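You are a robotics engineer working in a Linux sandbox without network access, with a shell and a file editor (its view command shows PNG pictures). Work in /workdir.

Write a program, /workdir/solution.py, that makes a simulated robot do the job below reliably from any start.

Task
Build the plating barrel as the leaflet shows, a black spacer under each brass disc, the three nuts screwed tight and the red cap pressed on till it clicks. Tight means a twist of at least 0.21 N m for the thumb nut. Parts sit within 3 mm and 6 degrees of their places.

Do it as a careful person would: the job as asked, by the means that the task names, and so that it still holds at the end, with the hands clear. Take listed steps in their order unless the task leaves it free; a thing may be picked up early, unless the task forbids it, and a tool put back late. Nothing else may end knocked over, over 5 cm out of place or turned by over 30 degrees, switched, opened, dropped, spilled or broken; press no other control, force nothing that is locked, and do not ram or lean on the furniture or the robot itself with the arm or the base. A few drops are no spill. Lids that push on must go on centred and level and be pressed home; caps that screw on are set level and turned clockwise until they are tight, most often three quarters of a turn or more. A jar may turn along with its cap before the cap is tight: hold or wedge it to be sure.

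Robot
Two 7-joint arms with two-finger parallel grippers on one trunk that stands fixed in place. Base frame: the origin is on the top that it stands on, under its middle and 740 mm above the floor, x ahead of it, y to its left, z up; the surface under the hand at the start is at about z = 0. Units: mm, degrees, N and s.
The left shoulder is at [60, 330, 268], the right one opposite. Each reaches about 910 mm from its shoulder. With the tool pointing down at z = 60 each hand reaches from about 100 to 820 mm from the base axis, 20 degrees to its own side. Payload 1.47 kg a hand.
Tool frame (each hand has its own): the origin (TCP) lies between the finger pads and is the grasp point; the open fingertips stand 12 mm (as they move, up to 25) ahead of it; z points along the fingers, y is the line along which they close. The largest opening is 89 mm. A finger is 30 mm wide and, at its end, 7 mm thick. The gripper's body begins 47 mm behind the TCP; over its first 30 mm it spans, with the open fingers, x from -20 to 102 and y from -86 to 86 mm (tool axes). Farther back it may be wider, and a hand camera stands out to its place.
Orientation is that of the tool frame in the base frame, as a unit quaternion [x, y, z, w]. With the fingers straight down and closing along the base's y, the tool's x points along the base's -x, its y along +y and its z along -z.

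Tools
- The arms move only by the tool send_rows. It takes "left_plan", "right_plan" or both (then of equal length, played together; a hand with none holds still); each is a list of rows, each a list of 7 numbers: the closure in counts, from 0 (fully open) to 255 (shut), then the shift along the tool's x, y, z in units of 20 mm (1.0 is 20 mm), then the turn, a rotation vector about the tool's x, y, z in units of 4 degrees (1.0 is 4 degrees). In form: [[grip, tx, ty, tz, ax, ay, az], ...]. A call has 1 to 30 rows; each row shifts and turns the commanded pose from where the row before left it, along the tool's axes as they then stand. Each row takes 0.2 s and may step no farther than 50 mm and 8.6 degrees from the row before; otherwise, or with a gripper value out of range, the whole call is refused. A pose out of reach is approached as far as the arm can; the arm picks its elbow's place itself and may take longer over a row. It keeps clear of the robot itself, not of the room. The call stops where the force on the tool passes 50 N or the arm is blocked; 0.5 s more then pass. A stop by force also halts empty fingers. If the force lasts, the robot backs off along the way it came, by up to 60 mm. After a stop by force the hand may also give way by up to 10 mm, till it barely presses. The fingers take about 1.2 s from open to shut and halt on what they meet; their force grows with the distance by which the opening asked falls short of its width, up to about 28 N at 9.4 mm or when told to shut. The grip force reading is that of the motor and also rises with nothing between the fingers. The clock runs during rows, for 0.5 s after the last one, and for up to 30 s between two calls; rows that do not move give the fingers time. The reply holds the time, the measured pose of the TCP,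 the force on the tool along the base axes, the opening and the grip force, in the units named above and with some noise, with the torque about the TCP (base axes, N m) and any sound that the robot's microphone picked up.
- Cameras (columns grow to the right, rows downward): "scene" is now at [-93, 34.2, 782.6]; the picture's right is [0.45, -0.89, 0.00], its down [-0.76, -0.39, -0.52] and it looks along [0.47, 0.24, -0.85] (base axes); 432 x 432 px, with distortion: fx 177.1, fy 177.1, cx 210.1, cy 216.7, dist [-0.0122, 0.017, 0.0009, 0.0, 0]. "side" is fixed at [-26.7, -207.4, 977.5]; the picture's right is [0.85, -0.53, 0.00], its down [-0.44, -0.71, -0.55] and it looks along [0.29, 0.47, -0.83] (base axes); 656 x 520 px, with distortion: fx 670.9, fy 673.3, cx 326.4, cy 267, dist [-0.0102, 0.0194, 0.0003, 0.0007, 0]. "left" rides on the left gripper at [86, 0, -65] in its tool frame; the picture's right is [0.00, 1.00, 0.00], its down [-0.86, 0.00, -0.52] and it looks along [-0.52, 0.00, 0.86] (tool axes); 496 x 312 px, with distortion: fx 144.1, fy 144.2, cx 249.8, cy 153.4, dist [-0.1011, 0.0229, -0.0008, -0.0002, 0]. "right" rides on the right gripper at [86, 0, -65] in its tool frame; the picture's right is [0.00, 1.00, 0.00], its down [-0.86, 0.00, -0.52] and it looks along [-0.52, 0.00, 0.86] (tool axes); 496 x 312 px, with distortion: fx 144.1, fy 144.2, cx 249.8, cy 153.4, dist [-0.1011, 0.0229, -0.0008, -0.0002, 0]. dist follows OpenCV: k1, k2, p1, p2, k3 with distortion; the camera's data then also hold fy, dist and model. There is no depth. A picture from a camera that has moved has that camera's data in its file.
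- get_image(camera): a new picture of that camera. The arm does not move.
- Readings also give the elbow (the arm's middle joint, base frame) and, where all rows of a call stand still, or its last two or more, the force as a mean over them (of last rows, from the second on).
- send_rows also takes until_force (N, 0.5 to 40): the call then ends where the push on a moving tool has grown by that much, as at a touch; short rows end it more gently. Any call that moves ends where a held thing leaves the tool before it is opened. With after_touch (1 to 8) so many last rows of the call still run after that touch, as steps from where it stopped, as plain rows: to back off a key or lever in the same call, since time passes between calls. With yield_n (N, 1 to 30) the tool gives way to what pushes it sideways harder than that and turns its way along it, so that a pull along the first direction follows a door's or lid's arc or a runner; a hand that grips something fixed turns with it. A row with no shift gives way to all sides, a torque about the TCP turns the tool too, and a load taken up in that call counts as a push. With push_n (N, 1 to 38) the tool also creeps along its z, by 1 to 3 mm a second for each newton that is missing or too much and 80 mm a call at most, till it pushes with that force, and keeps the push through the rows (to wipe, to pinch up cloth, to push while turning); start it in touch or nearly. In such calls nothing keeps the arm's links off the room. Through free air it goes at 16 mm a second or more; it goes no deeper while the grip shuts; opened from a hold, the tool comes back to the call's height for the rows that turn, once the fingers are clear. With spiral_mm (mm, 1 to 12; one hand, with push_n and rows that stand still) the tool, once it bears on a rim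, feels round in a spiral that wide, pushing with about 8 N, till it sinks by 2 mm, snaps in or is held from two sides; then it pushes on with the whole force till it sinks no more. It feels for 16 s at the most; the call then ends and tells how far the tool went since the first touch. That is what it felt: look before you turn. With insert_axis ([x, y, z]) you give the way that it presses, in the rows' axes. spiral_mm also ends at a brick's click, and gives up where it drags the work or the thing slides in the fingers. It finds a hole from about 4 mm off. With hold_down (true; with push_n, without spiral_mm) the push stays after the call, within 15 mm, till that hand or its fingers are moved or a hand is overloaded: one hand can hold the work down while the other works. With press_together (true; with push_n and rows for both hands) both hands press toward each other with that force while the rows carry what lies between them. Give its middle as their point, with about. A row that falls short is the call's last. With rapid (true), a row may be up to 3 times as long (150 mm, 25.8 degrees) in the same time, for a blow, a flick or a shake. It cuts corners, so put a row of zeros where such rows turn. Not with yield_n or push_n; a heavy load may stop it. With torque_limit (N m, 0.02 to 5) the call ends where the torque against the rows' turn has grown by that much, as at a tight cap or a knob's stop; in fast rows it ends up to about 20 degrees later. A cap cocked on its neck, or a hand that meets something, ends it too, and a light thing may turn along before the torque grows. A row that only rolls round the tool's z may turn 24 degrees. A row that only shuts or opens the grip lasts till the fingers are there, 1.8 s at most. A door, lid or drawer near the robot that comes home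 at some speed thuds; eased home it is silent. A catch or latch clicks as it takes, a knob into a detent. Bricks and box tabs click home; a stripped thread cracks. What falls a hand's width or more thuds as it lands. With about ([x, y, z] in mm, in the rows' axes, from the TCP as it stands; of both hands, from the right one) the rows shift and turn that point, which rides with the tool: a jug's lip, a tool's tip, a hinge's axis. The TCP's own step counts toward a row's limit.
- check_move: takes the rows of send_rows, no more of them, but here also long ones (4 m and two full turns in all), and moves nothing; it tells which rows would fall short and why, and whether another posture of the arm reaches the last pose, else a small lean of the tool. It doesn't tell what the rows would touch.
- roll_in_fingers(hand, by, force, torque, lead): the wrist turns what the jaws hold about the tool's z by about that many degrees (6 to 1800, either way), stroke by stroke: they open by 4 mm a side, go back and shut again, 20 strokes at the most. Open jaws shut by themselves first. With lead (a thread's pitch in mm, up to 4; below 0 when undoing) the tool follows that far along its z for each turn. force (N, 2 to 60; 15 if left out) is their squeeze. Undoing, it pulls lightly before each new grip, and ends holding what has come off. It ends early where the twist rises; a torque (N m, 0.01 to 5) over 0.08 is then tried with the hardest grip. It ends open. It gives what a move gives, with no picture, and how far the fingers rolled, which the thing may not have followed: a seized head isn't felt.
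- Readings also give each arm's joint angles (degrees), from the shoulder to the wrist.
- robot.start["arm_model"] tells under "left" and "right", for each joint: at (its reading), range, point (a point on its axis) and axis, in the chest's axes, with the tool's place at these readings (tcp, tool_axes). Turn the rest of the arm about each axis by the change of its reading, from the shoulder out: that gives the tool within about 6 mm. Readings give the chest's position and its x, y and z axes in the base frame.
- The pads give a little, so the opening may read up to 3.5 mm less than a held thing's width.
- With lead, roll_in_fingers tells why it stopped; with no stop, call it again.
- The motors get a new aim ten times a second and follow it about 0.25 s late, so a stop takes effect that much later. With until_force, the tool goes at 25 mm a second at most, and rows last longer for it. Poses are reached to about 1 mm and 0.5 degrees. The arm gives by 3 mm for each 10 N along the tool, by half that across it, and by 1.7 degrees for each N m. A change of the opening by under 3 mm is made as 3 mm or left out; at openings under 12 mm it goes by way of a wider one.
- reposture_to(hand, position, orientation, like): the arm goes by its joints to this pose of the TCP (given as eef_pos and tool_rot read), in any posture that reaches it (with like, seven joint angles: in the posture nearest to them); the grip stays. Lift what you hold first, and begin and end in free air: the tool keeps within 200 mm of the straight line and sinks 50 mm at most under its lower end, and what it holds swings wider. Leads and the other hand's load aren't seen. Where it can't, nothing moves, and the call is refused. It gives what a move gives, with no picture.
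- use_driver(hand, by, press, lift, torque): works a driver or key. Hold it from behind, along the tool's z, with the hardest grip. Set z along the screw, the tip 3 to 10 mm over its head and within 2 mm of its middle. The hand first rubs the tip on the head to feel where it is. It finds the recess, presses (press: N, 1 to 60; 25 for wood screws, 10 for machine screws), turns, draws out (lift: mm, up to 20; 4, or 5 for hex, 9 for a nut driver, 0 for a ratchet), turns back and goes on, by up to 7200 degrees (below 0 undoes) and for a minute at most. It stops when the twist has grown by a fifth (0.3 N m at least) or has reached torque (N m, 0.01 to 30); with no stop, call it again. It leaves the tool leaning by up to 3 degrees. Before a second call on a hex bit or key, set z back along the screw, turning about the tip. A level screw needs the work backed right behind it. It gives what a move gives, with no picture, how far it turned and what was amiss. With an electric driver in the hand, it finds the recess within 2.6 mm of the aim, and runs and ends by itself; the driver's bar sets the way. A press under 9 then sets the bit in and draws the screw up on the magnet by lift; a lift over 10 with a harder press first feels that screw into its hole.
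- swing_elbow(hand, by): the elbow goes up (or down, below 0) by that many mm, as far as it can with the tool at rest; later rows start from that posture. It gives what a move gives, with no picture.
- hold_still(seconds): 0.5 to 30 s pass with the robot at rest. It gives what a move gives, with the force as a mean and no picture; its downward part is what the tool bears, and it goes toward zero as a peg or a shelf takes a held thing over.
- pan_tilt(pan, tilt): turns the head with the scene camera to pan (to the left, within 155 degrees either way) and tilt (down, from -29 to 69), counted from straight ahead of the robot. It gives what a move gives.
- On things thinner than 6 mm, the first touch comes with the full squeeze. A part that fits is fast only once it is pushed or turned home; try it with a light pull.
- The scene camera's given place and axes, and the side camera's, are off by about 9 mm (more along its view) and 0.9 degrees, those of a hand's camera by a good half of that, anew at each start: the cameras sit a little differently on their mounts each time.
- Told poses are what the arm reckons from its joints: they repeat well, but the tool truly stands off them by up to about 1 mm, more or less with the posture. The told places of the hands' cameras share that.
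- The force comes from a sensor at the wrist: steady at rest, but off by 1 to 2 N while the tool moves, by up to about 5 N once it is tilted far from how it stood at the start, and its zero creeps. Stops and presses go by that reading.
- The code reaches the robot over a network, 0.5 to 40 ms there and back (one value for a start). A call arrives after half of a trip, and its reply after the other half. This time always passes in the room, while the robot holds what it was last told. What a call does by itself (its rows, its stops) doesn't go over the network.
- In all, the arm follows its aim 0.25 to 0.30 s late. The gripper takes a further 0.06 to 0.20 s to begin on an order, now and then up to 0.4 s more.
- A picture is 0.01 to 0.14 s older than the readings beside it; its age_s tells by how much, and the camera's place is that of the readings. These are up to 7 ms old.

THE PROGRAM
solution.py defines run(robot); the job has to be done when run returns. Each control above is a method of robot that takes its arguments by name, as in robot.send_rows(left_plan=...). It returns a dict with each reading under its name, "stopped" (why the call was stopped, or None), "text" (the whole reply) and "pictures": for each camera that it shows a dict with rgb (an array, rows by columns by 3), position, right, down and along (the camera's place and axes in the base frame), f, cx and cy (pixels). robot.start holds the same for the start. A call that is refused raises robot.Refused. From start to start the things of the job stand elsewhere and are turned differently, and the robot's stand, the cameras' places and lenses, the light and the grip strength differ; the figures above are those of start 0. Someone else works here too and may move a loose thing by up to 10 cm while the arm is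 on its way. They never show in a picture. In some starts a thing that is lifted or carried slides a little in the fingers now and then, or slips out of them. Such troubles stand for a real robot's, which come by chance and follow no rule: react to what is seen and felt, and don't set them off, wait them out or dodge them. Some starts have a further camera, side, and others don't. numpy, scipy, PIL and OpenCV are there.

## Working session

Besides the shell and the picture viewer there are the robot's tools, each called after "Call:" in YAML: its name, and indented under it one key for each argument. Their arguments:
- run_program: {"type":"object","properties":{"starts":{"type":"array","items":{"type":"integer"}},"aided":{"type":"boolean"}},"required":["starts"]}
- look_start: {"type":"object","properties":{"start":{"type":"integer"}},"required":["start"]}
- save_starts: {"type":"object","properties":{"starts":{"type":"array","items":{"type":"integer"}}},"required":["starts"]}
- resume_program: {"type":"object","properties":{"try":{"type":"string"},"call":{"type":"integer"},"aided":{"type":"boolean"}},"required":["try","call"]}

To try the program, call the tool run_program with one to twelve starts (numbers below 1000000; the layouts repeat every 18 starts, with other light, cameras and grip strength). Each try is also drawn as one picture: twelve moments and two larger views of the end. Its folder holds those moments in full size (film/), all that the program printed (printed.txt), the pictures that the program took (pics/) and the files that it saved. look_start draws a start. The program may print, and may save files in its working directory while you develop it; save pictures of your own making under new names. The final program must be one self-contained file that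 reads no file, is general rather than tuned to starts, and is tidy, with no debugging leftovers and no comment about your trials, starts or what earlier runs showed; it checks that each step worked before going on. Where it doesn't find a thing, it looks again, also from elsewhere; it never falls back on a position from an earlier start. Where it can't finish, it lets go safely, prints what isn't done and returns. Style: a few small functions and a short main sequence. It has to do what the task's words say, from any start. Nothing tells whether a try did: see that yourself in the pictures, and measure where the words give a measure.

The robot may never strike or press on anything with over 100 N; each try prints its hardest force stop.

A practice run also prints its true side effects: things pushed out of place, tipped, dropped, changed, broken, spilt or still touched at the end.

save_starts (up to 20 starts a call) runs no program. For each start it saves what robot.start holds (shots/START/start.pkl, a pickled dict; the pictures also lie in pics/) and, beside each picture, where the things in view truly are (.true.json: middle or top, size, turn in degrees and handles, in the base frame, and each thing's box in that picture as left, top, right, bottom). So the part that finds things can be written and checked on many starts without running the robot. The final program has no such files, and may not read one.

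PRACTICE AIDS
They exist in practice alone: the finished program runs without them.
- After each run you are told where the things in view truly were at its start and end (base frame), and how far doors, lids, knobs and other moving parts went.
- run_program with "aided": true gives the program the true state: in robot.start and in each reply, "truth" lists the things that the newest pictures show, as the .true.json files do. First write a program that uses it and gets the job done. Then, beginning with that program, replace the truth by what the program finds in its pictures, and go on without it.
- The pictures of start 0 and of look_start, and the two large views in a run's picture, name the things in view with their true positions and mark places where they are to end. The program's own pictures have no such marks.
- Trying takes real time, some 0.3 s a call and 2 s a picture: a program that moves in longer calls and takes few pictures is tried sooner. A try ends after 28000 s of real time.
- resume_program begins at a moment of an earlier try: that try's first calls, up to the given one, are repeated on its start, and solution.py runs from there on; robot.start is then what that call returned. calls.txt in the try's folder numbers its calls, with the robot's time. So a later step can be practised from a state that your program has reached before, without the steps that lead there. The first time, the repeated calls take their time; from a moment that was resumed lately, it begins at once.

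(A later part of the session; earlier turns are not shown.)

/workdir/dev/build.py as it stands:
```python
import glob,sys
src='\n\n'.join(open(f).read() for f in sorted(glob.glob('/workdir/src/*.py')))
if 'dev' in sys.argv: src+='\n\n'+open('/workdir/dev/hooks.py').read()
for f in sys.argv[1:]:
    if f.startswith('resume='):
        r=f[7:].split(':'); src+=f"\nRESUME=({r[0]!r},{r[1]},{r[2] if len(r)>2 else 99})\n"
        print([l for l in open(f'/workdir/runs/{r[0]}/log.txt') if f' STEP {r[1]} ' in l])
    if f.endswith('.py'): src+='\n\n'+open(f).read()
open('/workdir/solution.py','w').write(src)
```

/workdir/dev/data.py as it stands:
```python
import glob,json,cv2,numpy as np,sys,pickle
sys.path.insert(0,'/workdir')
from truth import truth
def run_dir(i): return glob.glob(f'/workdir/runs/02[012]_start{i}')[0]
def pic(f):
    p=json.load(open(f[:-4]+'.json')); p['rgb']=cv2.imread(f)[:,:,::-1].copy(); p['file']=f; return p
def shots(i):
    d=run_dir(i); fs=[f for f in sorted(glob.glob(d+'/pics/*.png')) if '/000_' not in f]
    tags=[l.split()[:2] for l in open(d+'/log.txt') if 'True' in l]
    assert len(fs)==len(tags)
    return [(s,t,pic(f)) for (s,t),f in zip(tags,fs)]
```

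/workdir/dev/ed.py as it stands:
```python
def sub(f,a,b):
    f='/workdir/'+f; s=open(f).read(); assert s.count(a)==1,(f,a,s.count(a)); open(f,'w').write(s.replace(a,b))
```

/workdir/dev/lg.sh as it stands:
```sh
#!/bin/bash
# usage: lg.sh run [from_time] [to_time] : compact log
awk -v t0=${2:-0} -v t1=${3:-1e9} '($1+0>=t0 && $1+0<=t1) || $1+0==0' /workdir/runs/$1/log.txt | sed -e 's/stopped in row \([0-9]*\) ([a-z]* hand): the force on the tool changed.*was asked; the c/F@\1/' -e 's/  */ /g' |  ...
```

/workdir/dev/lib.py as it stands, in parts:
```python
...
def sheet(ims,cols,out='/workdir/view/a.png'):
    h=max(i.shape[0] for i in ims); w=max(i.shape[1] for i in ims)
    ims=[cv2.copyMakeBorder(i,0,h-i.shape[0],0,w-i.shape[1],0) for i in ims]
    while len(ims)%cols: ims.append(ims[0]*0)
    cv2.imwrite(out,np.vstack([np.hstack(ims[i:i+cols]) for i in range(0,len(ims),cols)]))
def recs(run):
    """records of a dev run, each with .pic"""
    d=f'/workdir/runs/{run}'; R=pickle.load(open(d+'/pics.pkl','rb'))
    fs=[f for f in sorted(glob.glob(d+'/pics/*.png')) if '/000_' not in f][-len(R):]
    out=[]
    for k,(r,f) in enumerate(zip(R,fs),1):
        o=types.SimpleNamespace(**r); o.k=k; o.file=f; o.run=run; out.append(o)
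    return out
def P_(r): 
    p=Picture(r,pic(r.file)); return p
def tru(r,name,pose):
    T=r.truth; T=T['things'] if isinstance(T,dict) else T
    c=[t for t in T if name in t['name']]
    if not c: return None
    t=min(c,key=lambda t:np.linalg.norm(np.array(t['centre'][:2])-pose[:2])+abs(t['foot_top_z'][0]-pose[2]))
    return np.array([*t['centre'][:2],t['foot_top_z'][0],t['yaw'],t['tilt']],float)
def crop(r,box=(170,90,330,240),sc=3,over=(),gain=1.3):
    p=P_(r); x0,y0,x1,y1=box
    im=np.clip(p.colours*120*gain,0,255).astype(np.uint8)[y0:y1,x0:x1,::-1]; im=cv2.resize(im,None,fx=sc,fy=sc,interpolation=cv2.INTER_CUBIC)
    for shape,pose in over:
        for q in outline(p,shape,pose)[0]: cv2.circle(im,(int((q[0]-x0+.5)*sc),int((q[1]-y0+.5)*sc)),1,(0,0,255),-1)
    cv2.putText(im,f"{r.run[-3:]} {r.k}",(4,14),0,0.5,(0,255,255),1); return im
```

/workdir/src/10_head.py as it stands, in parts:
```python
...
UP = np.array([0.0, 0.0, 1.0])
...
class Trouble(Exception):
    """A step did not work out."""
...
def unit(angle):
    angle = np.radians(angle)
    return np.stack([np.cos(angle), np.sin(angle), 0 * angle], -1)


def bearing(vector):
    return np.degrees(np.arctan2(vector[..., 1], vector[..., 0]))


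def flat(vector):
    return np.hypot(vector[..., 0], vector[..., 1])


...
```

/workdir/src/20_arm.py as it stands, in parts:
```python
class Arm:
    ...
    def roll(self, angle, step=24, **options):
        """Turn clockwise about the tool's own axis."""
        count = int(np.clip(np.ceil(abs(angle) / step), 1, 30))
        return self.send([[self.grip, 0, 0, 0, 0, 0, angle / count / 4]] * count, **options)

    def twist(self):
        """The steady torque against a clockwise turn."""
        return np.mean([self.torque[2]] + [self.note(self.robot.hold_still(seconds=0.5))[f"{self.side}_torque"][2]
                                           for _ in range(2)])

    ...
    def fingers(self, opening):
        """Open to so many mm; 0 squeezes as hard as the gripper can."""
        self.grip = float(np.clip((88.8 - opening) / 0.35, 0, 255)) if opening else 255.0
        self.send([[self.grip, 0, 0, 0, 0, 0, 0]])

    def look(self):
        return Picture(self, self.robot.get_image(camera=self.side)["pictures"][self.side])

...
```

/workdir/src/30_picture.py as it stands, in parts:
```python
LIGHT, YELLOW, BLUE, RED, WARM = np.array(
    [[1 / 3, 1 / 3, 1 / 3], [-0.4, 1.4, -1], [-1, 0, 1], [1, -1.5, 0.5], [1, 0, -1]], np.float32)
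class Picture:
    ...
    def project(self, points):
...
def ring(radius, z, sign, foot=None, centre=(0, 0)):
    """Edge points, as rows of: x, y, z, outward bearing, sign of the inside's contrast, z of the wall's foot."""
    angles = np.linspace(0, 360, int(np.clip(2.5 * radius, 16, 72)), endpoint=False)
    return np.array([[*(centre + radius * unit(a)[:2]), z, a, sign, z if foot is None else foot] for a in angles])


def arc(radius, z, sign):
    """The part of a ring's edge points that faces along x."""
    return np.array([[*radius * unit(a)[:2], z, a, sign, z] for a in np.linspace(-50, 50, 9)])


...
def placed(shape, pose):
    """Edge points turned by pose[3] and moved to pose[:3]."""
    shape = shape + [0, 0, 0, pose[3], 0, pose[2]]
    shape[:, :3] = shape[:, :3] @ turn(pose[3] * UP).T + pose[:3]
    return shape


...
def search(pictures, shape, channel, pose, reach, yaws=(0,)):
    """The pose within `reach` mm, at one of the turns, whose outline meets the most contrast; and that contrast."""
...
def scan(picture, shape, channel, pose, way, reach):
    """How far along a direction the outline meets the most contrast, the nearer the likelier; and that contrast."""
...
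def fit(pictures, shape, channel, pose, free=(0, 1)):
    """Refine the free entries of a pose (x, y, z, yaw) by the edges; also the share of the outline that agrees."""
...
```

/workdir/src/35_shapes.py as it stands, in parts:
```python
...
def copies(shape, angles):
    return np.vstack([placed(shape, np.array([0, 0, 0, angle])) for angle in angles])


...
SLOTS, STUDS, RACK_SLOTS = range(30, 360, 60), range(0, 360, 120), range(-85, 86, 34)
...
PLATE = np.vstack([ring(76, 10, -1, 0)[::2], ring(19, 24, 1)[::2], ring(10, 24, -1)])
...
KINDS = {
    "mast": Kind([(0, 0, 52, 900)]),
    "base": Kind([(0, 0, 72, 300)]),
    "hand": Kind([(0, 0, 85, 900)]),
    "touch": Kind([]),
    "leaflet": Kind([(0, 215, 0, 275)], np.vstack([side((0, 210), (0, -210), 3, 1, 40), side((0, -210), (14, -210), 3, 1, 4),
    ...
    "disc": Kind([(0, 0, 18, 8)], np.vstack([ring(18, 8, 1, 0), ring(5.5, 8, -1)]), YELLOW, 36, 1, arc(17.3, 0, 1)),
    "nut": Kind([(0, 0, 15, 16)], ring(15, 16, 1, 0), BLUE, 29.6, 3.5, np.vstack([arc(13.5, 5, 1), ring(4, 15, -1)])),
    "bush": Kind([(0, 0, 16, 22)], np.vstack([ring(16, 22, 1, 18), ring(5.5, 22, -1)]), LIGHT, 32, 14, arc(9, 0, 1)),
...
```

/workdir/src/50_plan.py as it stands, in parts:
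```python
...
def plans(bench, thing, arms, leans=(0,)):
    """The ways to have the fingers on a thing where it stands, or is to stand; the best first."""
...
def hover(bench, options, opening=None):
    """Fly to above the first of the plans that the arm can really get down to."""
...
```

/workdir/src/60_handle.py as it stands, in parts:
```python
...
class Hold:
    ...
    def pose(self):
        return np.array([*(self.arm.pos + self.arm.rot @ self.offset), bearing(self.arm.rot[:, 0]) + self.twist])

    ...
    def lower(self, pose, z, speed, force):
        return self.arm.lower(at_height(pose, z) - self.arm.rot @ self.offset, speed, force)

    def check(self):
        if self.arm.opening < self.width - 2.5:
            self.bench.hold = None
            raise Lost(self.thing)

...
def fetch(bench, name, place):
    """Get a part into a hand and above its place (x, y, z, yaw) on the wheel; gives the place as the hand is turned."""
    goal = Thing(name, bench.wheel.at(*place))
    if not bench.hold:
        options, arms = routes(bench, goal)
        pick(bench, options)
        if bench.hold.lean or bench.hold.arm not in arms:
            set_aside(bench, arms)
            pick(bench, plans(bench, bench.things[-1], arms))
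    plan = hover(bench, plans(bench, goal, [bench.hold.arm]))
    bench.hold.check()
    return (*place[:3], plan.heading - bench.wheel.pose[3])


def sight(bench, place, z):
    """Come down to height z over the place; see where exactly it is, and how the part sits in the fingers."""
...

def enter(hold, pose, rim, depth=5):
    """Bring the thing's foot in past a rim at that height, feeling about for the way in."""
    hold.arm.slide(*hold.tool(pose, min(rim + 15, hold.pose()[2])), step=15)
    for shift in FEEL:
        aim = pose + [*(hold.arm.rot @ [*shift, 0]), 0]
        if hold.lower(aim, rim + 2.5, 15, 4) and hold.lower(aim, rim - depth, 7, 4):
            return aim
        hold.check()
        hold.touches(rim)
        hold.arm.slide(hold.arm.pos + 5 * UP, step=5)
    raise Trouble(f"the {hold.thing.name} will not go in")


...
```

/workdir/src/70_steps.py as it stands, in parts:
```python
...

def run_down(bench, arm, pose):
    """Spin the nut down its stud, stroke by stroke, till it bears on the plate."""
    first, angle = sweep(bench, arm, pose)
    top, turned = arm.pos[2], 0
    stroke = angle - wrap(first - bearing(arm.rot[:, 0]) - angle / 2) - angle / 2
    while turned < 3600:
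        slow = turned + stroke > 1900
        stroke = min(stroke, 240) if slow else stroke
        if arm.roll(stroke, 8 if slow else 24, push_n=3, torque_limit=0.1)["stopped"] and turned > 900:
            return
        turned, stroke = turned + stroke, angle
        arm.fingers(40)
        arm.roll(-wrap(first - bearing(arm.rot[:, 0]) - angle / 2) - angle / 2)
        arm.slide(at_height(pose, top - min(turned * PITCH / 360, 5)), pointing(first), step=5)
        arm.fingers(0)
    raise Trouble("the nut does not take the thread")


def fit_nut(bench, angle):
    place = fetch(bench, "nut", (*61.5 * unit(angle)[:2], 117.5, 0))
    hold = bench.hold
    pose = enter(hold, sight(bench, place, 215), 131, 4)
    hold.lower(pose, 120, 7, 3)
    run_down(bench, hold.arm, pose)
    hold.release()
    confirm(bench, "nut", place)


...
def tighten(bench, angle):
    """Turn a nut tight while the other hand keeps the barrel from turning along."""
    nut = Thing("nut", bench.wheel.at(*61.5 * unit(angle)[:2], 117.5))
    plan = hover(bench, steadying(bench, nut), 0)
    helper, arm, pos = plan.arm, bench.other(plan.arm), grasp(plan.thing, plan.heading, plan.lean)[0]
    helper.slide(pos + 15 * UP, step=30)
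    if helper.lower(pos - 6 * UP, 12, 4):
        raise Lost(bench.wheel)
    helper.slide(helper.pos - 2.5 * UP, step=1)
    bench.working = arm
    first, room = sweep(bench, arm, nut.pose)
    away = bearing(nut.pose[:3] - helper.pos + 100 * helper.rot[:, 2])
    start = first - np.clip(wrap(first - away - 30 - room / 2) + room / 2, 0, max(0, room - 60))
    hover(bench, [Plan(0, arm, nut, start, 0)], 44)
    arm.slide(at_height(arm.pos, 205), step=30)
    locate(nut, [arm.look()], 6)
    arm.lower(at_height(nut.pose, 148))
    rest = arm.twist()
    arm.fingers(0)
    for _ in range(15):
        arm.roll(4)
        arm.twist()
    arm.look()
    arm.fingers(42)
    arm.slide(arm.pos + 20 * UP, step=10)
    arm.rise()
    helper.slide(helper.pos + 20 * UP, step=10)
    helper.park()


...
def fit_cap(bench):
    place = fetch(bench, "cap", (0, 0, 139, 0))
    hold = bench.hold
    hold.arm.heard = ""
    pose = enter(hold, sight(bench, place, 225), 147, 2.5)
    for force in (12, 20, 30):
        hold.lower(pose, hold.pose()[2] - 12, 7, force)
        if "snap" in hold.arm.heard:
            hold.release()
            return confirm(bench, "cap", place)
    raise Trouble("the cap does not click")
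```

```bash
cd /workdir && dev/lg.sh 026_start13
```

```text
 0.0 #0 STEP 15 fit_nut 0
 549.6 #6 hover nut r [ 228 -498 18] h=-45 lean=0 cost=1.0
 551.6 #8 locate nut pic1 moved [2.6 1.6 0. ] score 0.83 support 0.41 err [ 0.6 0.6 -28. ]
 556.2 #11 held nut 30.0
 562.0 #15 hover nut r [ 159 -135 117] h=59 lean=0 cost=0.1
 563.2 #17 inhand nut true-est(tool) [-0.4 -0.2 0.2] tilt 0.0 op 30.0
 563.2 #17 locate wheel pic2 moved [-1.1 1. -0. ] score 0.39 support 0.42 err [-0.6 0.1 0.2]
 563.2 #17 scan pic2 shift -1.8 score 0.08
 563.2 #17 offset nut [-1.8 -0. 28.7]
 567.8 #20 ! r [ 159.4 -133.4 158.2] F [ 0.1 -1. 1.2] T [0.06, 0.04, 0.02] op 30.0 FORCE
 567.8 #20 touches [-1.8 -0. 28.7]
 570.9 #23 ! r [ 159.8 -131.5 158.9] F [ 0. -0.6 1.1] T [0.04, 0.02, 0.01] op 30.0 FORCE
 570.9 #23 touches [-1.8 -0. 28.7]
 575.6 #27 ! r [ 159.1 -134.2 152.6] F [ 0.3 -0.4 0.6] T [0.06, 0.06, 0.01] op 30.0 FORCE
 575.6 #27 sweep [209.2 300. ]
 667.1 #68 ! r [ 158.2 -135.7 147.2] F [0.7 0.7 1.2] T [-0.16, 0.04, 0.02] op 29.5 TORQUE
 670.5 #72 locate wheel pic3 moved [-1. -0.7 -0.9] score 0.13 support 0.22 err [-0.6 0.4 -1.7]
 670.5 #72 confirm nut dz -0.5 support 0.27 true [ 158. -136. 117. 12. 0.]
 670.5 #72 STEP 16 fit_nut 120
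 675.7 #76 hover nut r [ 352 -504 18] h=-30 lean=0 cost=0.0
 677.7 #78 locate nut pic4 moved [-0.7 4.1 0. ] score 0.84 support 0.51 err [ -2.7 2.1 -28. ]
 682.4 #81 held nut 29.5
 687.4 #85 hover nut r [ 208 -228 117] h=28 lean=0 cost=0.1
 688.6 #87 inhand nut true-est(tool) [ 2.8 -0.4 0.8] tilt 0.0 op 29.5
 688.6 #87 locate wheel pic5 moved [1. 0.1 1.4] score 0.55 support 0.51 err [ 0.4 0.5 -0.3]
 688.6 #87 scan pic5 shift 2.6 score 0.09
 688.6 #87 offset nut [ 0. 0. 30.1]
 693.9 #91 ! r [ 211.7 -227.9 158.2] F [ 0.1 -0.7 1.3] T [0.06, 0.06, 0.02] op 29.5 FORCE
 693.9 #91 sweep [179.7 300. ]
 798.7 #137 ! r [ 210.3 -228.1 154.5] F [ 0.2 -1.1 1. ] T [0.09, 0.05, 0.01] op 16.1 TORQUE
 802.0 #141 locate wheel pic6 moved [ -4.6 -10.8 -1.4] score 0.11 support 0.20 err [ 0.8 12.7 5.3]
 802.0 #141 confirm nut dz 10.2 support 0.24 true [ 214. -230. 116. 152. 90.]
 802.0 #141 STEP 17 fit_nut 240
 806.7 #145 hover nut r [ 290 -502 18] h=-30 lean=0 cost=0.1
 808.7 #147 locate nut pic7 moved [-0.5 4.5 0. ] score 0.85 support 0.38 err [ -2.5 1.5 -28. ]
 813.3 #150 held nut 30.0
 818.5 #154 hover nut r [ 260 -148 117] h=43 lean=0 cost=0.0
 819.7 #156 inhand nut true-est(tool) [ 2.5 -0. -0.3] tilt 0.0 op 30.0
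 819.7 #156 TROUBLE the wheel is not where it should be ['sight', 'locate', 'locate', '__init__']
 819.7 #156 locate wheel pic8 moved [ 3.1 -11.8 -2.8] score 0.13 support 0.12 err [3.9 0.9 2.5]
 823.8 #159 inhand nut true-est(tool) [ 2.6 0. -0.1] tilt 1.0 op 30.0
 826.7 #161 inhand nut true-est(tool) [2.9 0.4 0. ] tilt 0.0 op 30.0
 829.6 #163 inhand nut true-est(tool) [ 2.3 -0.7 -0.4] tilt 0.0 op 30.0
 829.6 #163 FOUND wheel [ 206. -189.5 0. 144. ] true [ 206. -190. 0. 83. 0.]
 834.2 #165 hover nut r [ 262 -164 117] h=39 lean=0 cost=0.0
 835.4 #167 inhand nut true-est(tool) [ 2.6 0.5 -0.7] tilt 0.0 op 30.0
 835.4 #167 TROUBLE the wheel is not where it should be ['sight', 'locate', 'locate', '__init__']
 835.4 #167 locate wheel pic12 moved [5.4 1.5 1.1] score 0.12 support 0.14 err [5.4 2. 2.1]
 839.3 #170 inhand nut true-est(tool) [ 3.2 -0.2 -0.5] tilt 1.0 op 30.0
 842.2 #172 inhand nut true-est(tool) [ 3.2 0.1 -0.6] tilt 0.0 op 29.5
 845.1 #174 inhand nut true-est(tool) [ 2.6 -0.4 0. ] tilt 0.0 op 29.5
 845.1 #174 FOUND wheel [ 205.5 -189. 0. 144. ] true [ 206. -190. 0. 83. 0.]
 849.4 #176 hover nut r [ 261 -163 117] h=39 lean=0 cost=0.0
 850.6 #178 inhand nut true-est(tool) [ 3.1 -0.2 0.1] tilt 0.0 op 29.5
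 850.6 #178 TROUBLE the wheel is not where it should be ['sight', 'locate', 'locate', '__init__']
 850.6 #178 locate wheel pic16 moved [5.4 0.2 1.5] score 0.12 support 0.13 err [4.9 1.2 2.5]
 854.5 #181 inhand nut true-est(tool) [ 3.4 -0.2 -0.4] tilt 0.0 op 29.5
 857.4 #183 inhand nut true-est(tool) [ 2.6 0. -0.6] tilt 0.0 op 29.5
 860.3 #185 inhand nut true-est(tool) [ 2.1 0.1 -0.7] tilt 0.0 op 29.5
 860.3 #185 FOUND wheel [ 208. -189.5 0. 144. ] true [ 206. -190. 0. 83. 0.]
 865.0 #187 hover nut r [ 264 -164 117] h=39 lean=0 cost=0.0
 866.2 #189 inhand nut true-est(tool) [ 2.5 -0.2 0.1] tilt 0.0 op 29.5
 866.2 #189 TROUBLE the wheel is not where it should be ['sight', 'locate', 'locate', '__init__']
 866.2 #189 locate wheel pic20 moved [3.1 0.7 0.9] score 0.12 support 0.12 err [5.1 1.2 1.9]
 870.1 #192 inhand nut true-est(tool) [ 3.4 -0.4 -0.3] tilt 1.0 op 29.5
 873.0 #194 inhand nut true-est(tool) [ 2.6 0.9 -0.4] tilt 0.0 op 29.5
 875.9 #196 inhand nut true-est(tool) [ 2. -0.4 -0.5] tilt 0.0 op 29.5
 875.9 #196 FOUND wheel [ 206. -189.5 0. 144. ] true [ 206. -190. 0. 83. 0.]
 880.4 #198 hover nut r [ 262 -164 117] h=39 lean=0 cost=0.0
 881.6 #200 inhand nut true-est(tool) [ 2.8 0.5 -0.8] tilt 0.0 op 29.5
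 881.6 #200 TROUBLE the wheel is not where it should be ['sight', 'locate', 'locate', '__init__']
 881.6 #200 locate wheel pic24 moved [ 4.8 3.3 -0.8] score 0.12 support 0.18 err [4.8 3.8 0.2]
 885.6 #202 end cpu 10.146343949
```

View /workdir/runs/026_start13/film.png

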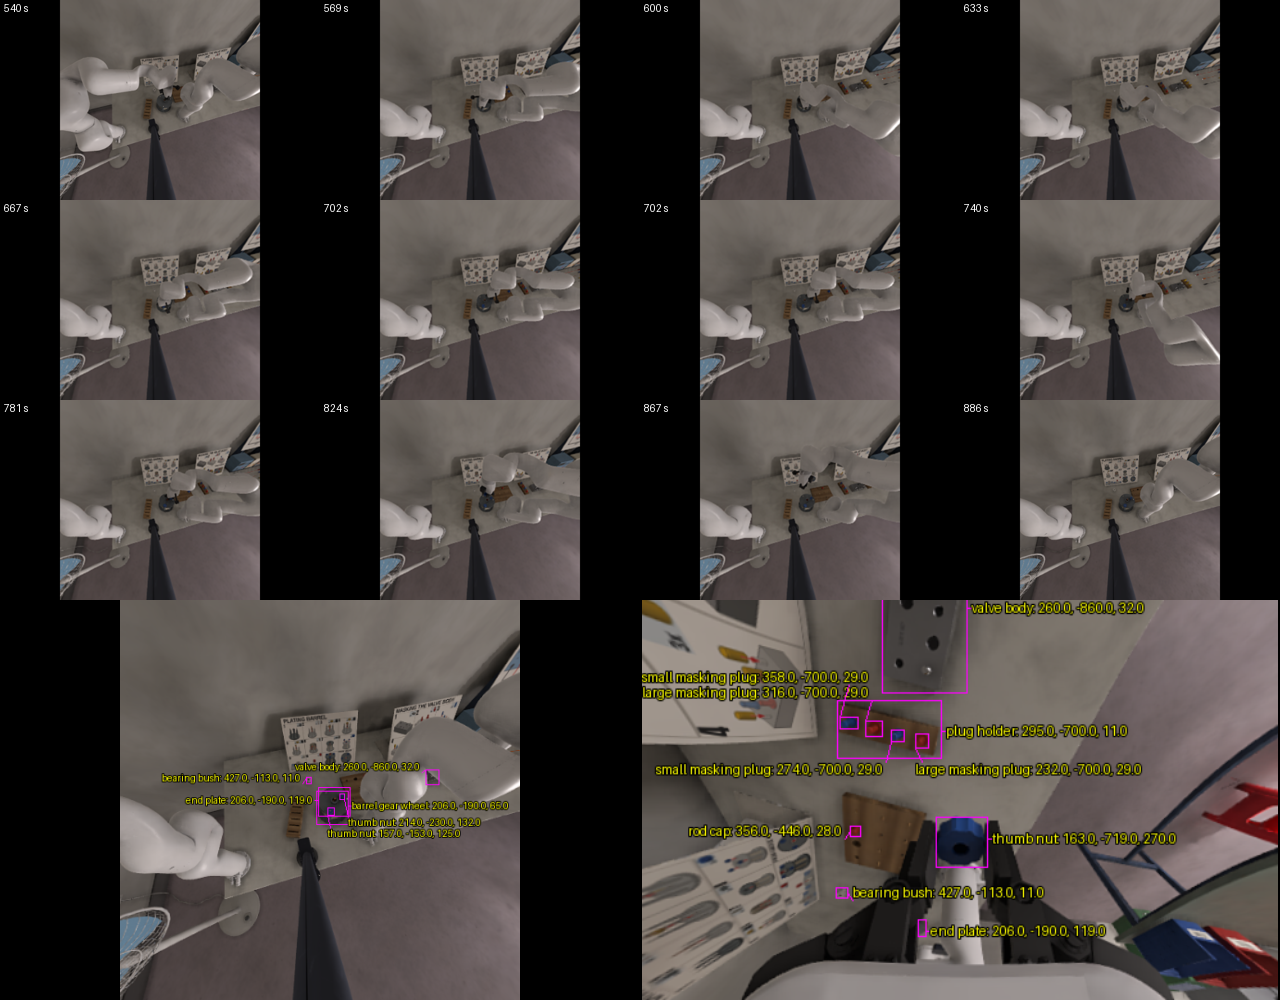

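```bash
cd /workdir/dev && cat > t28.py <<'E'
from lib import *
R=recs('026_start13')
ims=[]
for k in (1,4,7):
    r=R[k-1]; th=[p for n,p in r.things if n=='nut']; pose=min(th,key=lambda p:flat(p[:3]-r.pos)); t=tru(r,'nut',pose); print(t)
    px=P_(r).project(t[:3]+8*UP).astype(int)
    ims.append(crop(r,(px[0]-30,px[1]-30,px[0]+30,px[1]+30),7,[(ring(15,16,1,5),t[:4]),(ring(4,16,1),t[:4])],1.8))
for k in (2,5,8):
    r=R[k-1]; t=tru(r,'nut',r.hold[1]); print(t,r.hold[1])
    px=P_(r).project(t[:3]+8*UP).astype(int)
    ims.append(crop(r,(px[0]-30,px[1]-30,px[0]+30,px[1]+30),7,[(ring(15,16,1,5),t[:4]),(ring(4,16,1),t[:4])],1.8))
sheet(ims,3)
ims=[]
for k in (2,3,5,6,8,12):
    r=R[k-1]; t=tru(r,'wheel',np.array([200,-170,0.])); 
    ims.append(crop(r,(140,60,360,260),2,[(placed(PLATE,[0,0,107.5,0]),t[:4])],2))
sheet(ims,3,'/workdir/view/b.png')
E
python3 t28.py
```

```text
[ 230. -497.   18.  -92.    0.]
[ 354. -502.   18.  -92.    0.]
[ 292. -499.   18.  -92.    0.]
[ 160. -136.  186.   11.    0.] [ 160.32 -135.76  186.2    58.92]
[ 211. -226.  187.  -34.    0.] [ 208.73 -227.61  187.8    28.02]
[ 263. -146.  187.  -19.    0.] [ 261.19 -147.73  186.7    43.18]
```

View /workdir/view/a.png

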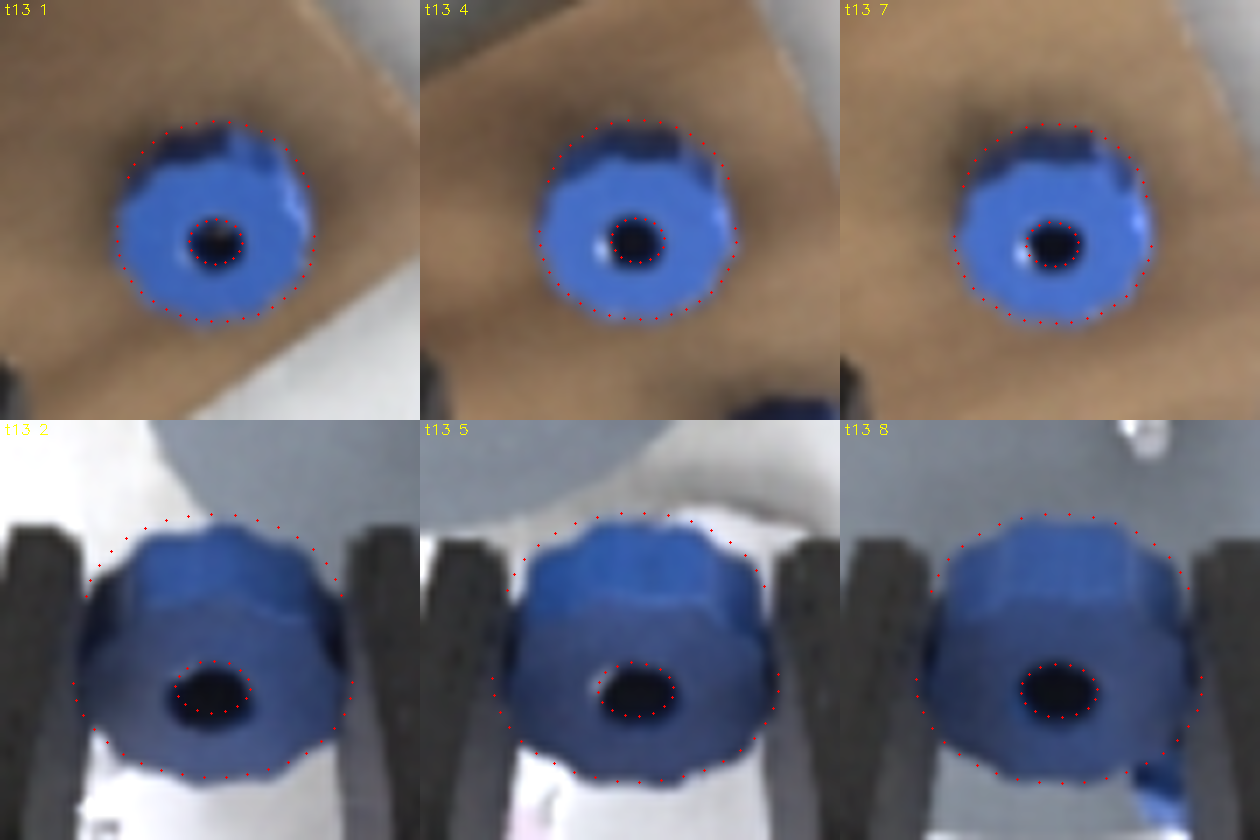

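View /workdir/view/b.png

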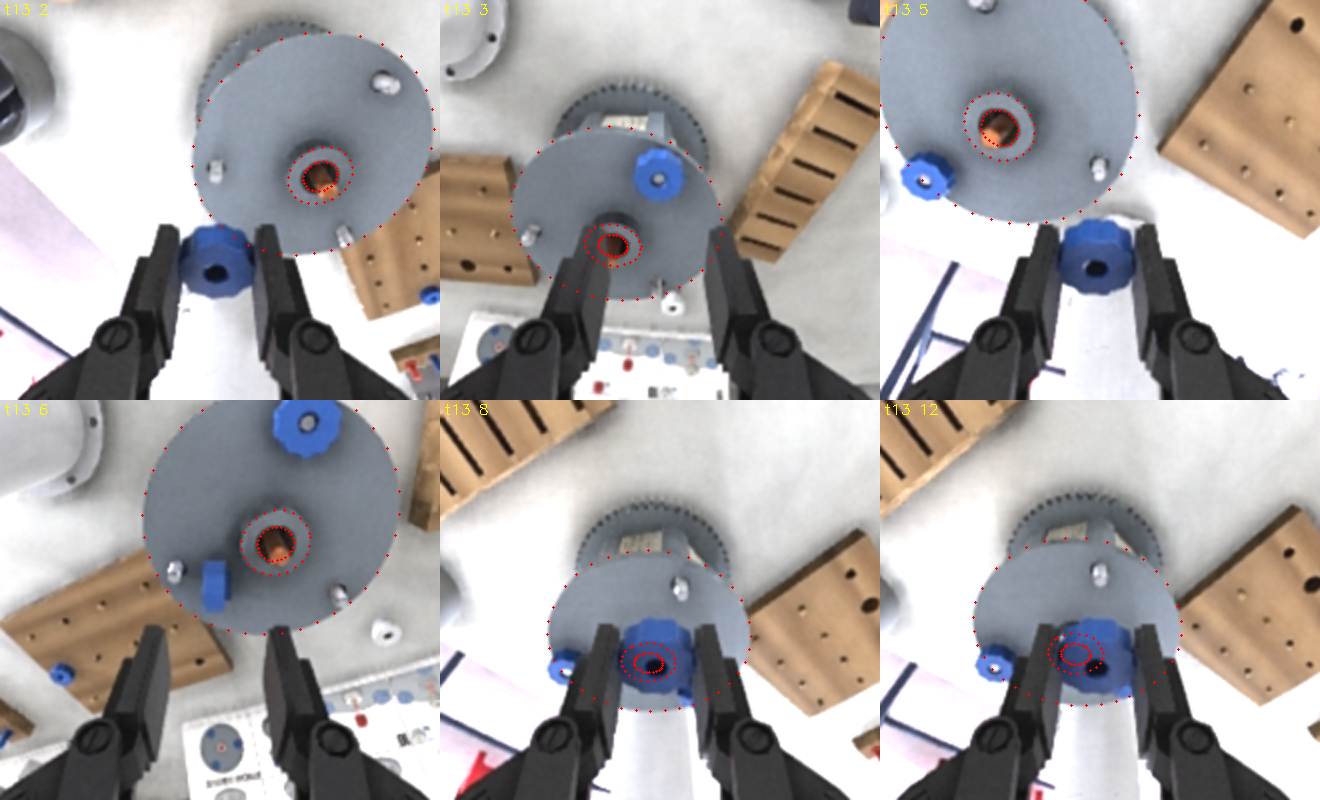

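```bash
cd /workdir/dev && cat > t29.py <<'E'
from lib import *
R=recs('026_start13')
shapes={'old':KINDS['nut'].shape,'new':np.vstack([ring(14.3,16,1,5),ring(4,16,-1)]),'bore2':np.vstack([ring(14.3,16,1,5),ring(4,16,-1),ring(4,16,-1)]),'bore':ring(4,16,-1)}
for k in (1,4,7):
    r=R[k-1]; th=[p for n,p in r.things if n=='nut']; pose=min(th,key=lambda p:flat(p[:3]-r.pos)); t=tru(r,'nut',pose); p=P_(r)
    for n,s in shapes.items():
        q,sc=search([p],s,BLUE,pose,14); q,su=fit([p],s,BLUE,q); print(k,n,((q-t[:4])[:3]@r.rot)[:2],f"{sc:.2f} {su:.2f}")
lips={'old':KINDS['nut'].lip,'bore':ring(4,16,-1),'bore+':np.vstack([ring(4,16,-1),arc(14.2,5,1)]),'bore+2':np.vstack([ring(4,16,-1),arc(14.2,5,1),copies(arc(14.2,16,1),[180])])}
for k in (2,5,8,12,16,20,24):
    r=R[k-1]; t=tru(r,'nut',r.hold[1]); p=P_(r); pose=np.r_[r.pos+r.rot@[0,0,28.5],bearing(r.rot[:,0])]
    print(k,((t[:3]-pose[:3])@r.rot),*[f"{n} {np.array(scan(p,s,BLUE,pose,r.rot[:,0],14))}" for n,s in lips.items()])
# the barrel with its plate
S={'cur':np.vstack([placed(PLATE, [0, 0, 107.5, 0]), copies(ring(4, 131, 1, centre=(61.5, 0)), STUDS)]),
   'studs':np.vstack([placed(PLATE, [0, 0, 107.5, 0]), copies(ring(3.5, 130, 1,117.5, centre=(61.5, 0)), STUDS)]),
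   'wheel':np.vstack([placed(PLATE, [0, 0, 107.5, 0]), copies(ring(3.5, 130, 1,117.5, centre=(61.5, 0)), STUDS),ring(80.5,16,-1)[::2]])}
for k in (2,3,5,6,8,12):
    r=R[k-1]; t=tru(r,'wheel',np.array([200,-170,0.])); p=P_(r); t[3]+=60
    for n,s in S.items():
        q,sc=search([p],s,LIGHT,t[:4]+[2,-1,0,1],14,(-4,-2,0,2,4)); q,su=fit([p],s,LIGHT,q,(0,1,3)); print(k,n,(q-t[:4]),f"{sc:.2f} {su:.2f}",end=' | ')
    print()
E
python3 t29.py
```

```text
1 old [-0.03 -0.83] 0.83 0.41
1 new [-0.44 -0.14] 0.89 0.90
1 bore2 [-0.43 -0.02] 0.89 0.91
1 bore [-0.34  0.04] 0.88 1.00
4 old [-3.37 -0.49] 0.84 0.51
4 new [-0.53 -0.61] 0.89 0.92
4 bore2 [-0.59 -0.69] 0.88 0.94
4 bore [-0.59 -0.8 ] 0.86 0.94
7 old [-2.93 -0.  ] 0.85 0.38
7 new [-0.32  0.33] 0.90 0.98
7 bore2 [-0.31  0.26] 0.90 1.00
7 bore [-0.26  0.23] 0.90 1.00
2 [-0.33 -0.15  0.4 ] old [-1.6   0.08] bore [-1.2   0.09] bore+ [-1.2  0.1] bore+2 [-1.2   0.09]
5 [ 2.76 -0.35 -0.2 ] old [1.6  0.09] bore [1.6  0.09] bore+ [1.8  0.11] bore+2 [1.8  0.09]
8 [ 2.52 -0.03 -0.4 ] old [1.4  0.09] bore [2.   0.09] bore+ [2.  0.1] bore+2 [2.   0.08]
12 [ 2.59  0.5  -0.8 ] old [1.6  0.08] bore [1.8  0.09] bore+ [2.  0.1] bore+2 [2.2  0.08]
16 [ 3.13 -0.22 -0.  ] old [1.6  0.08] bore [2.   0.09] bore+ [2.2 0.1] bore+2 [2.2  0.08]
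20 [ 2.56 -0.22  0.  ] old [1.8  0.08] bore [2.2  0.08] bore+ [2.2  0.09] bore+2 [2.2  0.07]
24 [ 2.82  0.5  -0.9 ] old [1.6  0.08] bore [1.6  0.09] bore+ [2.  0.1] bore+2 [2.   0.07]
2 cur [-0.48  0.06  0.    0.19] 0.38 0.43 | 2 studs [-0.6  -0.18  0.    0.35] 0.46 0.57 | 2 wheel [-0.57 -0.08  0.    0.32] 0.40 0.47 | 
3 cur [-0.47  0.5   0.   -1.28] 0.13 0.21 | 3 studs [-0.63  0.08  0.   -0.57] 0.14 0.23 | 3 wheel [-0.95  0.53  0.   -0.76] 0.17 0.23 | 
5 cur [0.37 0.34 0.   0.04] 0.58 0.50 | 5 studs [-0.05  0.48  0.   -0.52] 0.64 0.55 | 5 wheel [ 0.04  0.4   0.   -0.44] 0.51 0.48 | 
6 cur [-0.05 -0.14  0.   -1.31] 0.38 0.54 | 6 studs [-0.12 -0.29  0.   -0.48] 0.49 0.62 | 6 wheel [-0.11 -0.34  0.   -0.47] 0.40 0.52 | 
8 cur [4.06 0.93 0.   2.61] 0.13 0.10 | 8 studs [-1.15 -0.07  0.   -0.96] 0.12 0.16 | 8 wheel [-1.07  0.09  0.   -0.98] 0.12 0.16 | 
12 cur [5.14 2.28 0.   1.68] 0.12 0.13 | 12 studs [-0.38  0.16  0.   -0.23] 0.14 0.19 | 12 wheel [-0.16  0.31  0.   -0.3 ] 0.14 0.18 | 
```

```bash
cd /workdir/dev && cat > /tmp/e.py <<'E'
import sys; sys.path.insert(0,'/workdir/dev')
from ed import sub
sub('src/35_shapes.py','ring(15, 16, 1, 0), BLUE, 29.6, 3.5, np.vstack([arc(13.5, 5, 1), ring(4, 15, -1)])),','np.vstack([ring(14.3, 16, 1, 5), ring(4, 16, -1)]), BLUE, 29.6, 3.5,\n                np.vstack([arc(14, 5, 1), ring(4, 15.5, -1)])),')
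sub('src/60_handle.py','''def enter(hold, pose, rim, depth=5):
    """Bring the thing's foot in past a rim at that height, feeling about for the way in."""''','''def enter(hold, pose, rim, depth=6):
    """Bring the thing's foot in, at least so deep below a rim at that height, feeling about for the way in."""''')
sub('src/60_handle.py','''        if hold.lower(aim, rim + 2.5, 15, 4) and hold.lower(aim, rim - depth, 7, 4):
            return aim
        hold.check()
''','''        if hold.lower(aim, rim + 2.5, 15, 4):
            hold.lower(aim, rim - depth - 3, 7, 4)
        hold.check()
        if hold.pose()[2] < rim - depth:
            return aim
''')
sub('src/60_handle.py','''    plan = hover(bench, plans(bench, goal, [bench.hold.arm]))
    bench.hold.check()
''','''    inward = (bench.wheel.pose - goal.pose)[:3]  # the camera sees most from over the wheel's middle
    plan = hover(bench, sorted(plans(bench, goal, [bench.hold.arm]), key=lambda plan: plan.cost - inward @ unit(plan.heading) / 10))
    bench.hold.check()
''')
sub('src/70_steps.py','copies(ring(4, 131, 1, centre=(61.5, 0)), STUDS)','copies(ring(3.5, 130, 1, 117.5, (61.5, 0)), STUDS)')
sub('src/70_steps.py','''    pose = enter(hold, sight(bench, place, 215), 131, 4)
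    hold.lower(pose, 120, 7, 3)
    run_down(bench, hold.arm, pose)
''','''    run_down(bench, hold, enter(hold, sight(bench, place, 215), 129.5, 2.8))
''')
sub('src/70_steps.py','''def run_down(bench, arm, pose):
    """Spin the nut down its stud, stroke by stroke, till it bears on the plate."""
    first, angle''','''def run_down(bench, hold, pose):
    """Spin the nut down its stud, stroke by stroke, till it bears on the plate."""
    arm = hold.arm
    first, angle''')
sub('src/70_steps.py','''        arm.fingers(0)
    raise Trouble("the nut does''','''        arm.fingers(0)
        hold.check()
    raise Trouble("the nut does''')
sub('src/70_steps.py','''    for _ in range(15):
        arm.roll(4)
        arm.twist()
    arm.look()
''','''    for _ in range(20):
        arm.roll(4)
        if arm.twist() - rest > 0.36:
            break
    arm.look()
''')
sub('src/70_steps.py','147, 2.5)','147, 2.8)')
E
python3 /tmp/e.py && cd .. && cat > dev/x2.py <<'E'
_restore=restore
def restore(bench,*a):
    _restore(bench,*a)
    bench.wheel.shape=np.vstack([placed(PLATE, [0, 0, 107.5, 0]), copies(ring(3.5, 130, 1, 117.5, (61.5, 0)), STUDS)])
E
python3 dev/build.py dev resume=024_start13:15 dev/x2.py
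```

```text
[]
```

Call:
resume_program:
  try: "024_start13"
  call: 413
  aided: true

```text
start 13: the program ran to its end; ended at 774 s after 151 calls; force stops 0; side effects: pb nut2 is still touched; picture: runs/027_start13/film.png
truly, at the start (base frame, mm): barrel gear wheel middle [211.0, -166.0, 65.0], turned 89.0 degrees; punched panel middle [136.0, 39.0, 53.0], turned -110.0 degrees; punched panel middle [168.0, 27.0, 53.0], turned -110.0 degrees; punched panel middle [200.0, 16.0, 53.0], turned -110.0 degrees; punched panel middle [232.0, 4.0, 53.0], turned -110.0 degrees; punched panel middle [264.0, -8.0, 53.0], turned -110.0 degrees; punched panel middle [296.0, -19.0, 53.0], turned -110.0 degrees; contact rod middle [360.0, -334.0, 74.0], turned -92.0 degrees; spacer middle [407.0, -62.0, 8.0], turned 72.0 degrees; contact disc middle [145.0, -489.0, 4.0], turned 87.0 degrees; spacer middle [361.0, -119.0, 8.0], turned 10.0 degrees; contact disc middle [433.0, -330.0, 4.0], turned -6.0 degrees; spacer middle [396.0, -176.0, 8.0], turned 130.0 degrees; contact disc middle [363.0, -243.0, 4.0], turned 14.0 degrees; end plate middle [465.0, 174.0, 12.0], turned -179.0 degrees; bearing bush middle [427.0, -113.0, 11.0], turned 113.0 degrees
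truly, at the end (base frame, mm): barrel gear wheel middle [212.0, -166.0, 65.0], turned 89.0 degrees; punched panel middle [237.0, -212.0, 61.0], turned -152.0 degrees; punched panel middle [185.0, -211.0, 61.0], turned 149.0 degrees; punched panel middle [239.0, -122.0, 61.0], turned 149.0 degrees; punched panel middle [187.0, -120.0, 61.0], turned -151.0 degrees; contact rod middle [212.0, -167.0, 82.0], turned -46.0 degrees; end plate middle [212.0, -166.0, 119.0], turned 89.0 degrees; bearing bush middle [427.0, -113.0, 11.0], turned 113.0 degrees; thumb nut middle [160.0, -135.0, 125.0], turned -65.0 degrees; thumb nut middle [292.0, -499.0, 26.0], turned -92.0 degrees; thumb nut middle [162.0, -716.0, 270.0], turned 147.0 degrees; rod cap middle [356.0, -446.0, 28.0], turned -92.0 degrees; large masking plug middle [232.0, -700.0, 29.0], turned -90.0 degrees; small masking plug middle [274.0, -700.0, 29.0], turned -90.0 degrees; large masking plug middle [316.0, -700.0, 29.0], turned -90.0 degrees; plug holder middle [295.0, -700.0, 11.0], turned -90.0 degrees
truly, parts that move: floor fan vanes turns from 0 (shut) to 180 (open) degrees: 0 at the start, 0 to 0 on the way, 0 at the end
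Stopped because the nut will not go in. Not done: nut 1, nut 2, nut 3, tightening nut 1, tightening nut 2, tightening nut 3, bush, cap.
```

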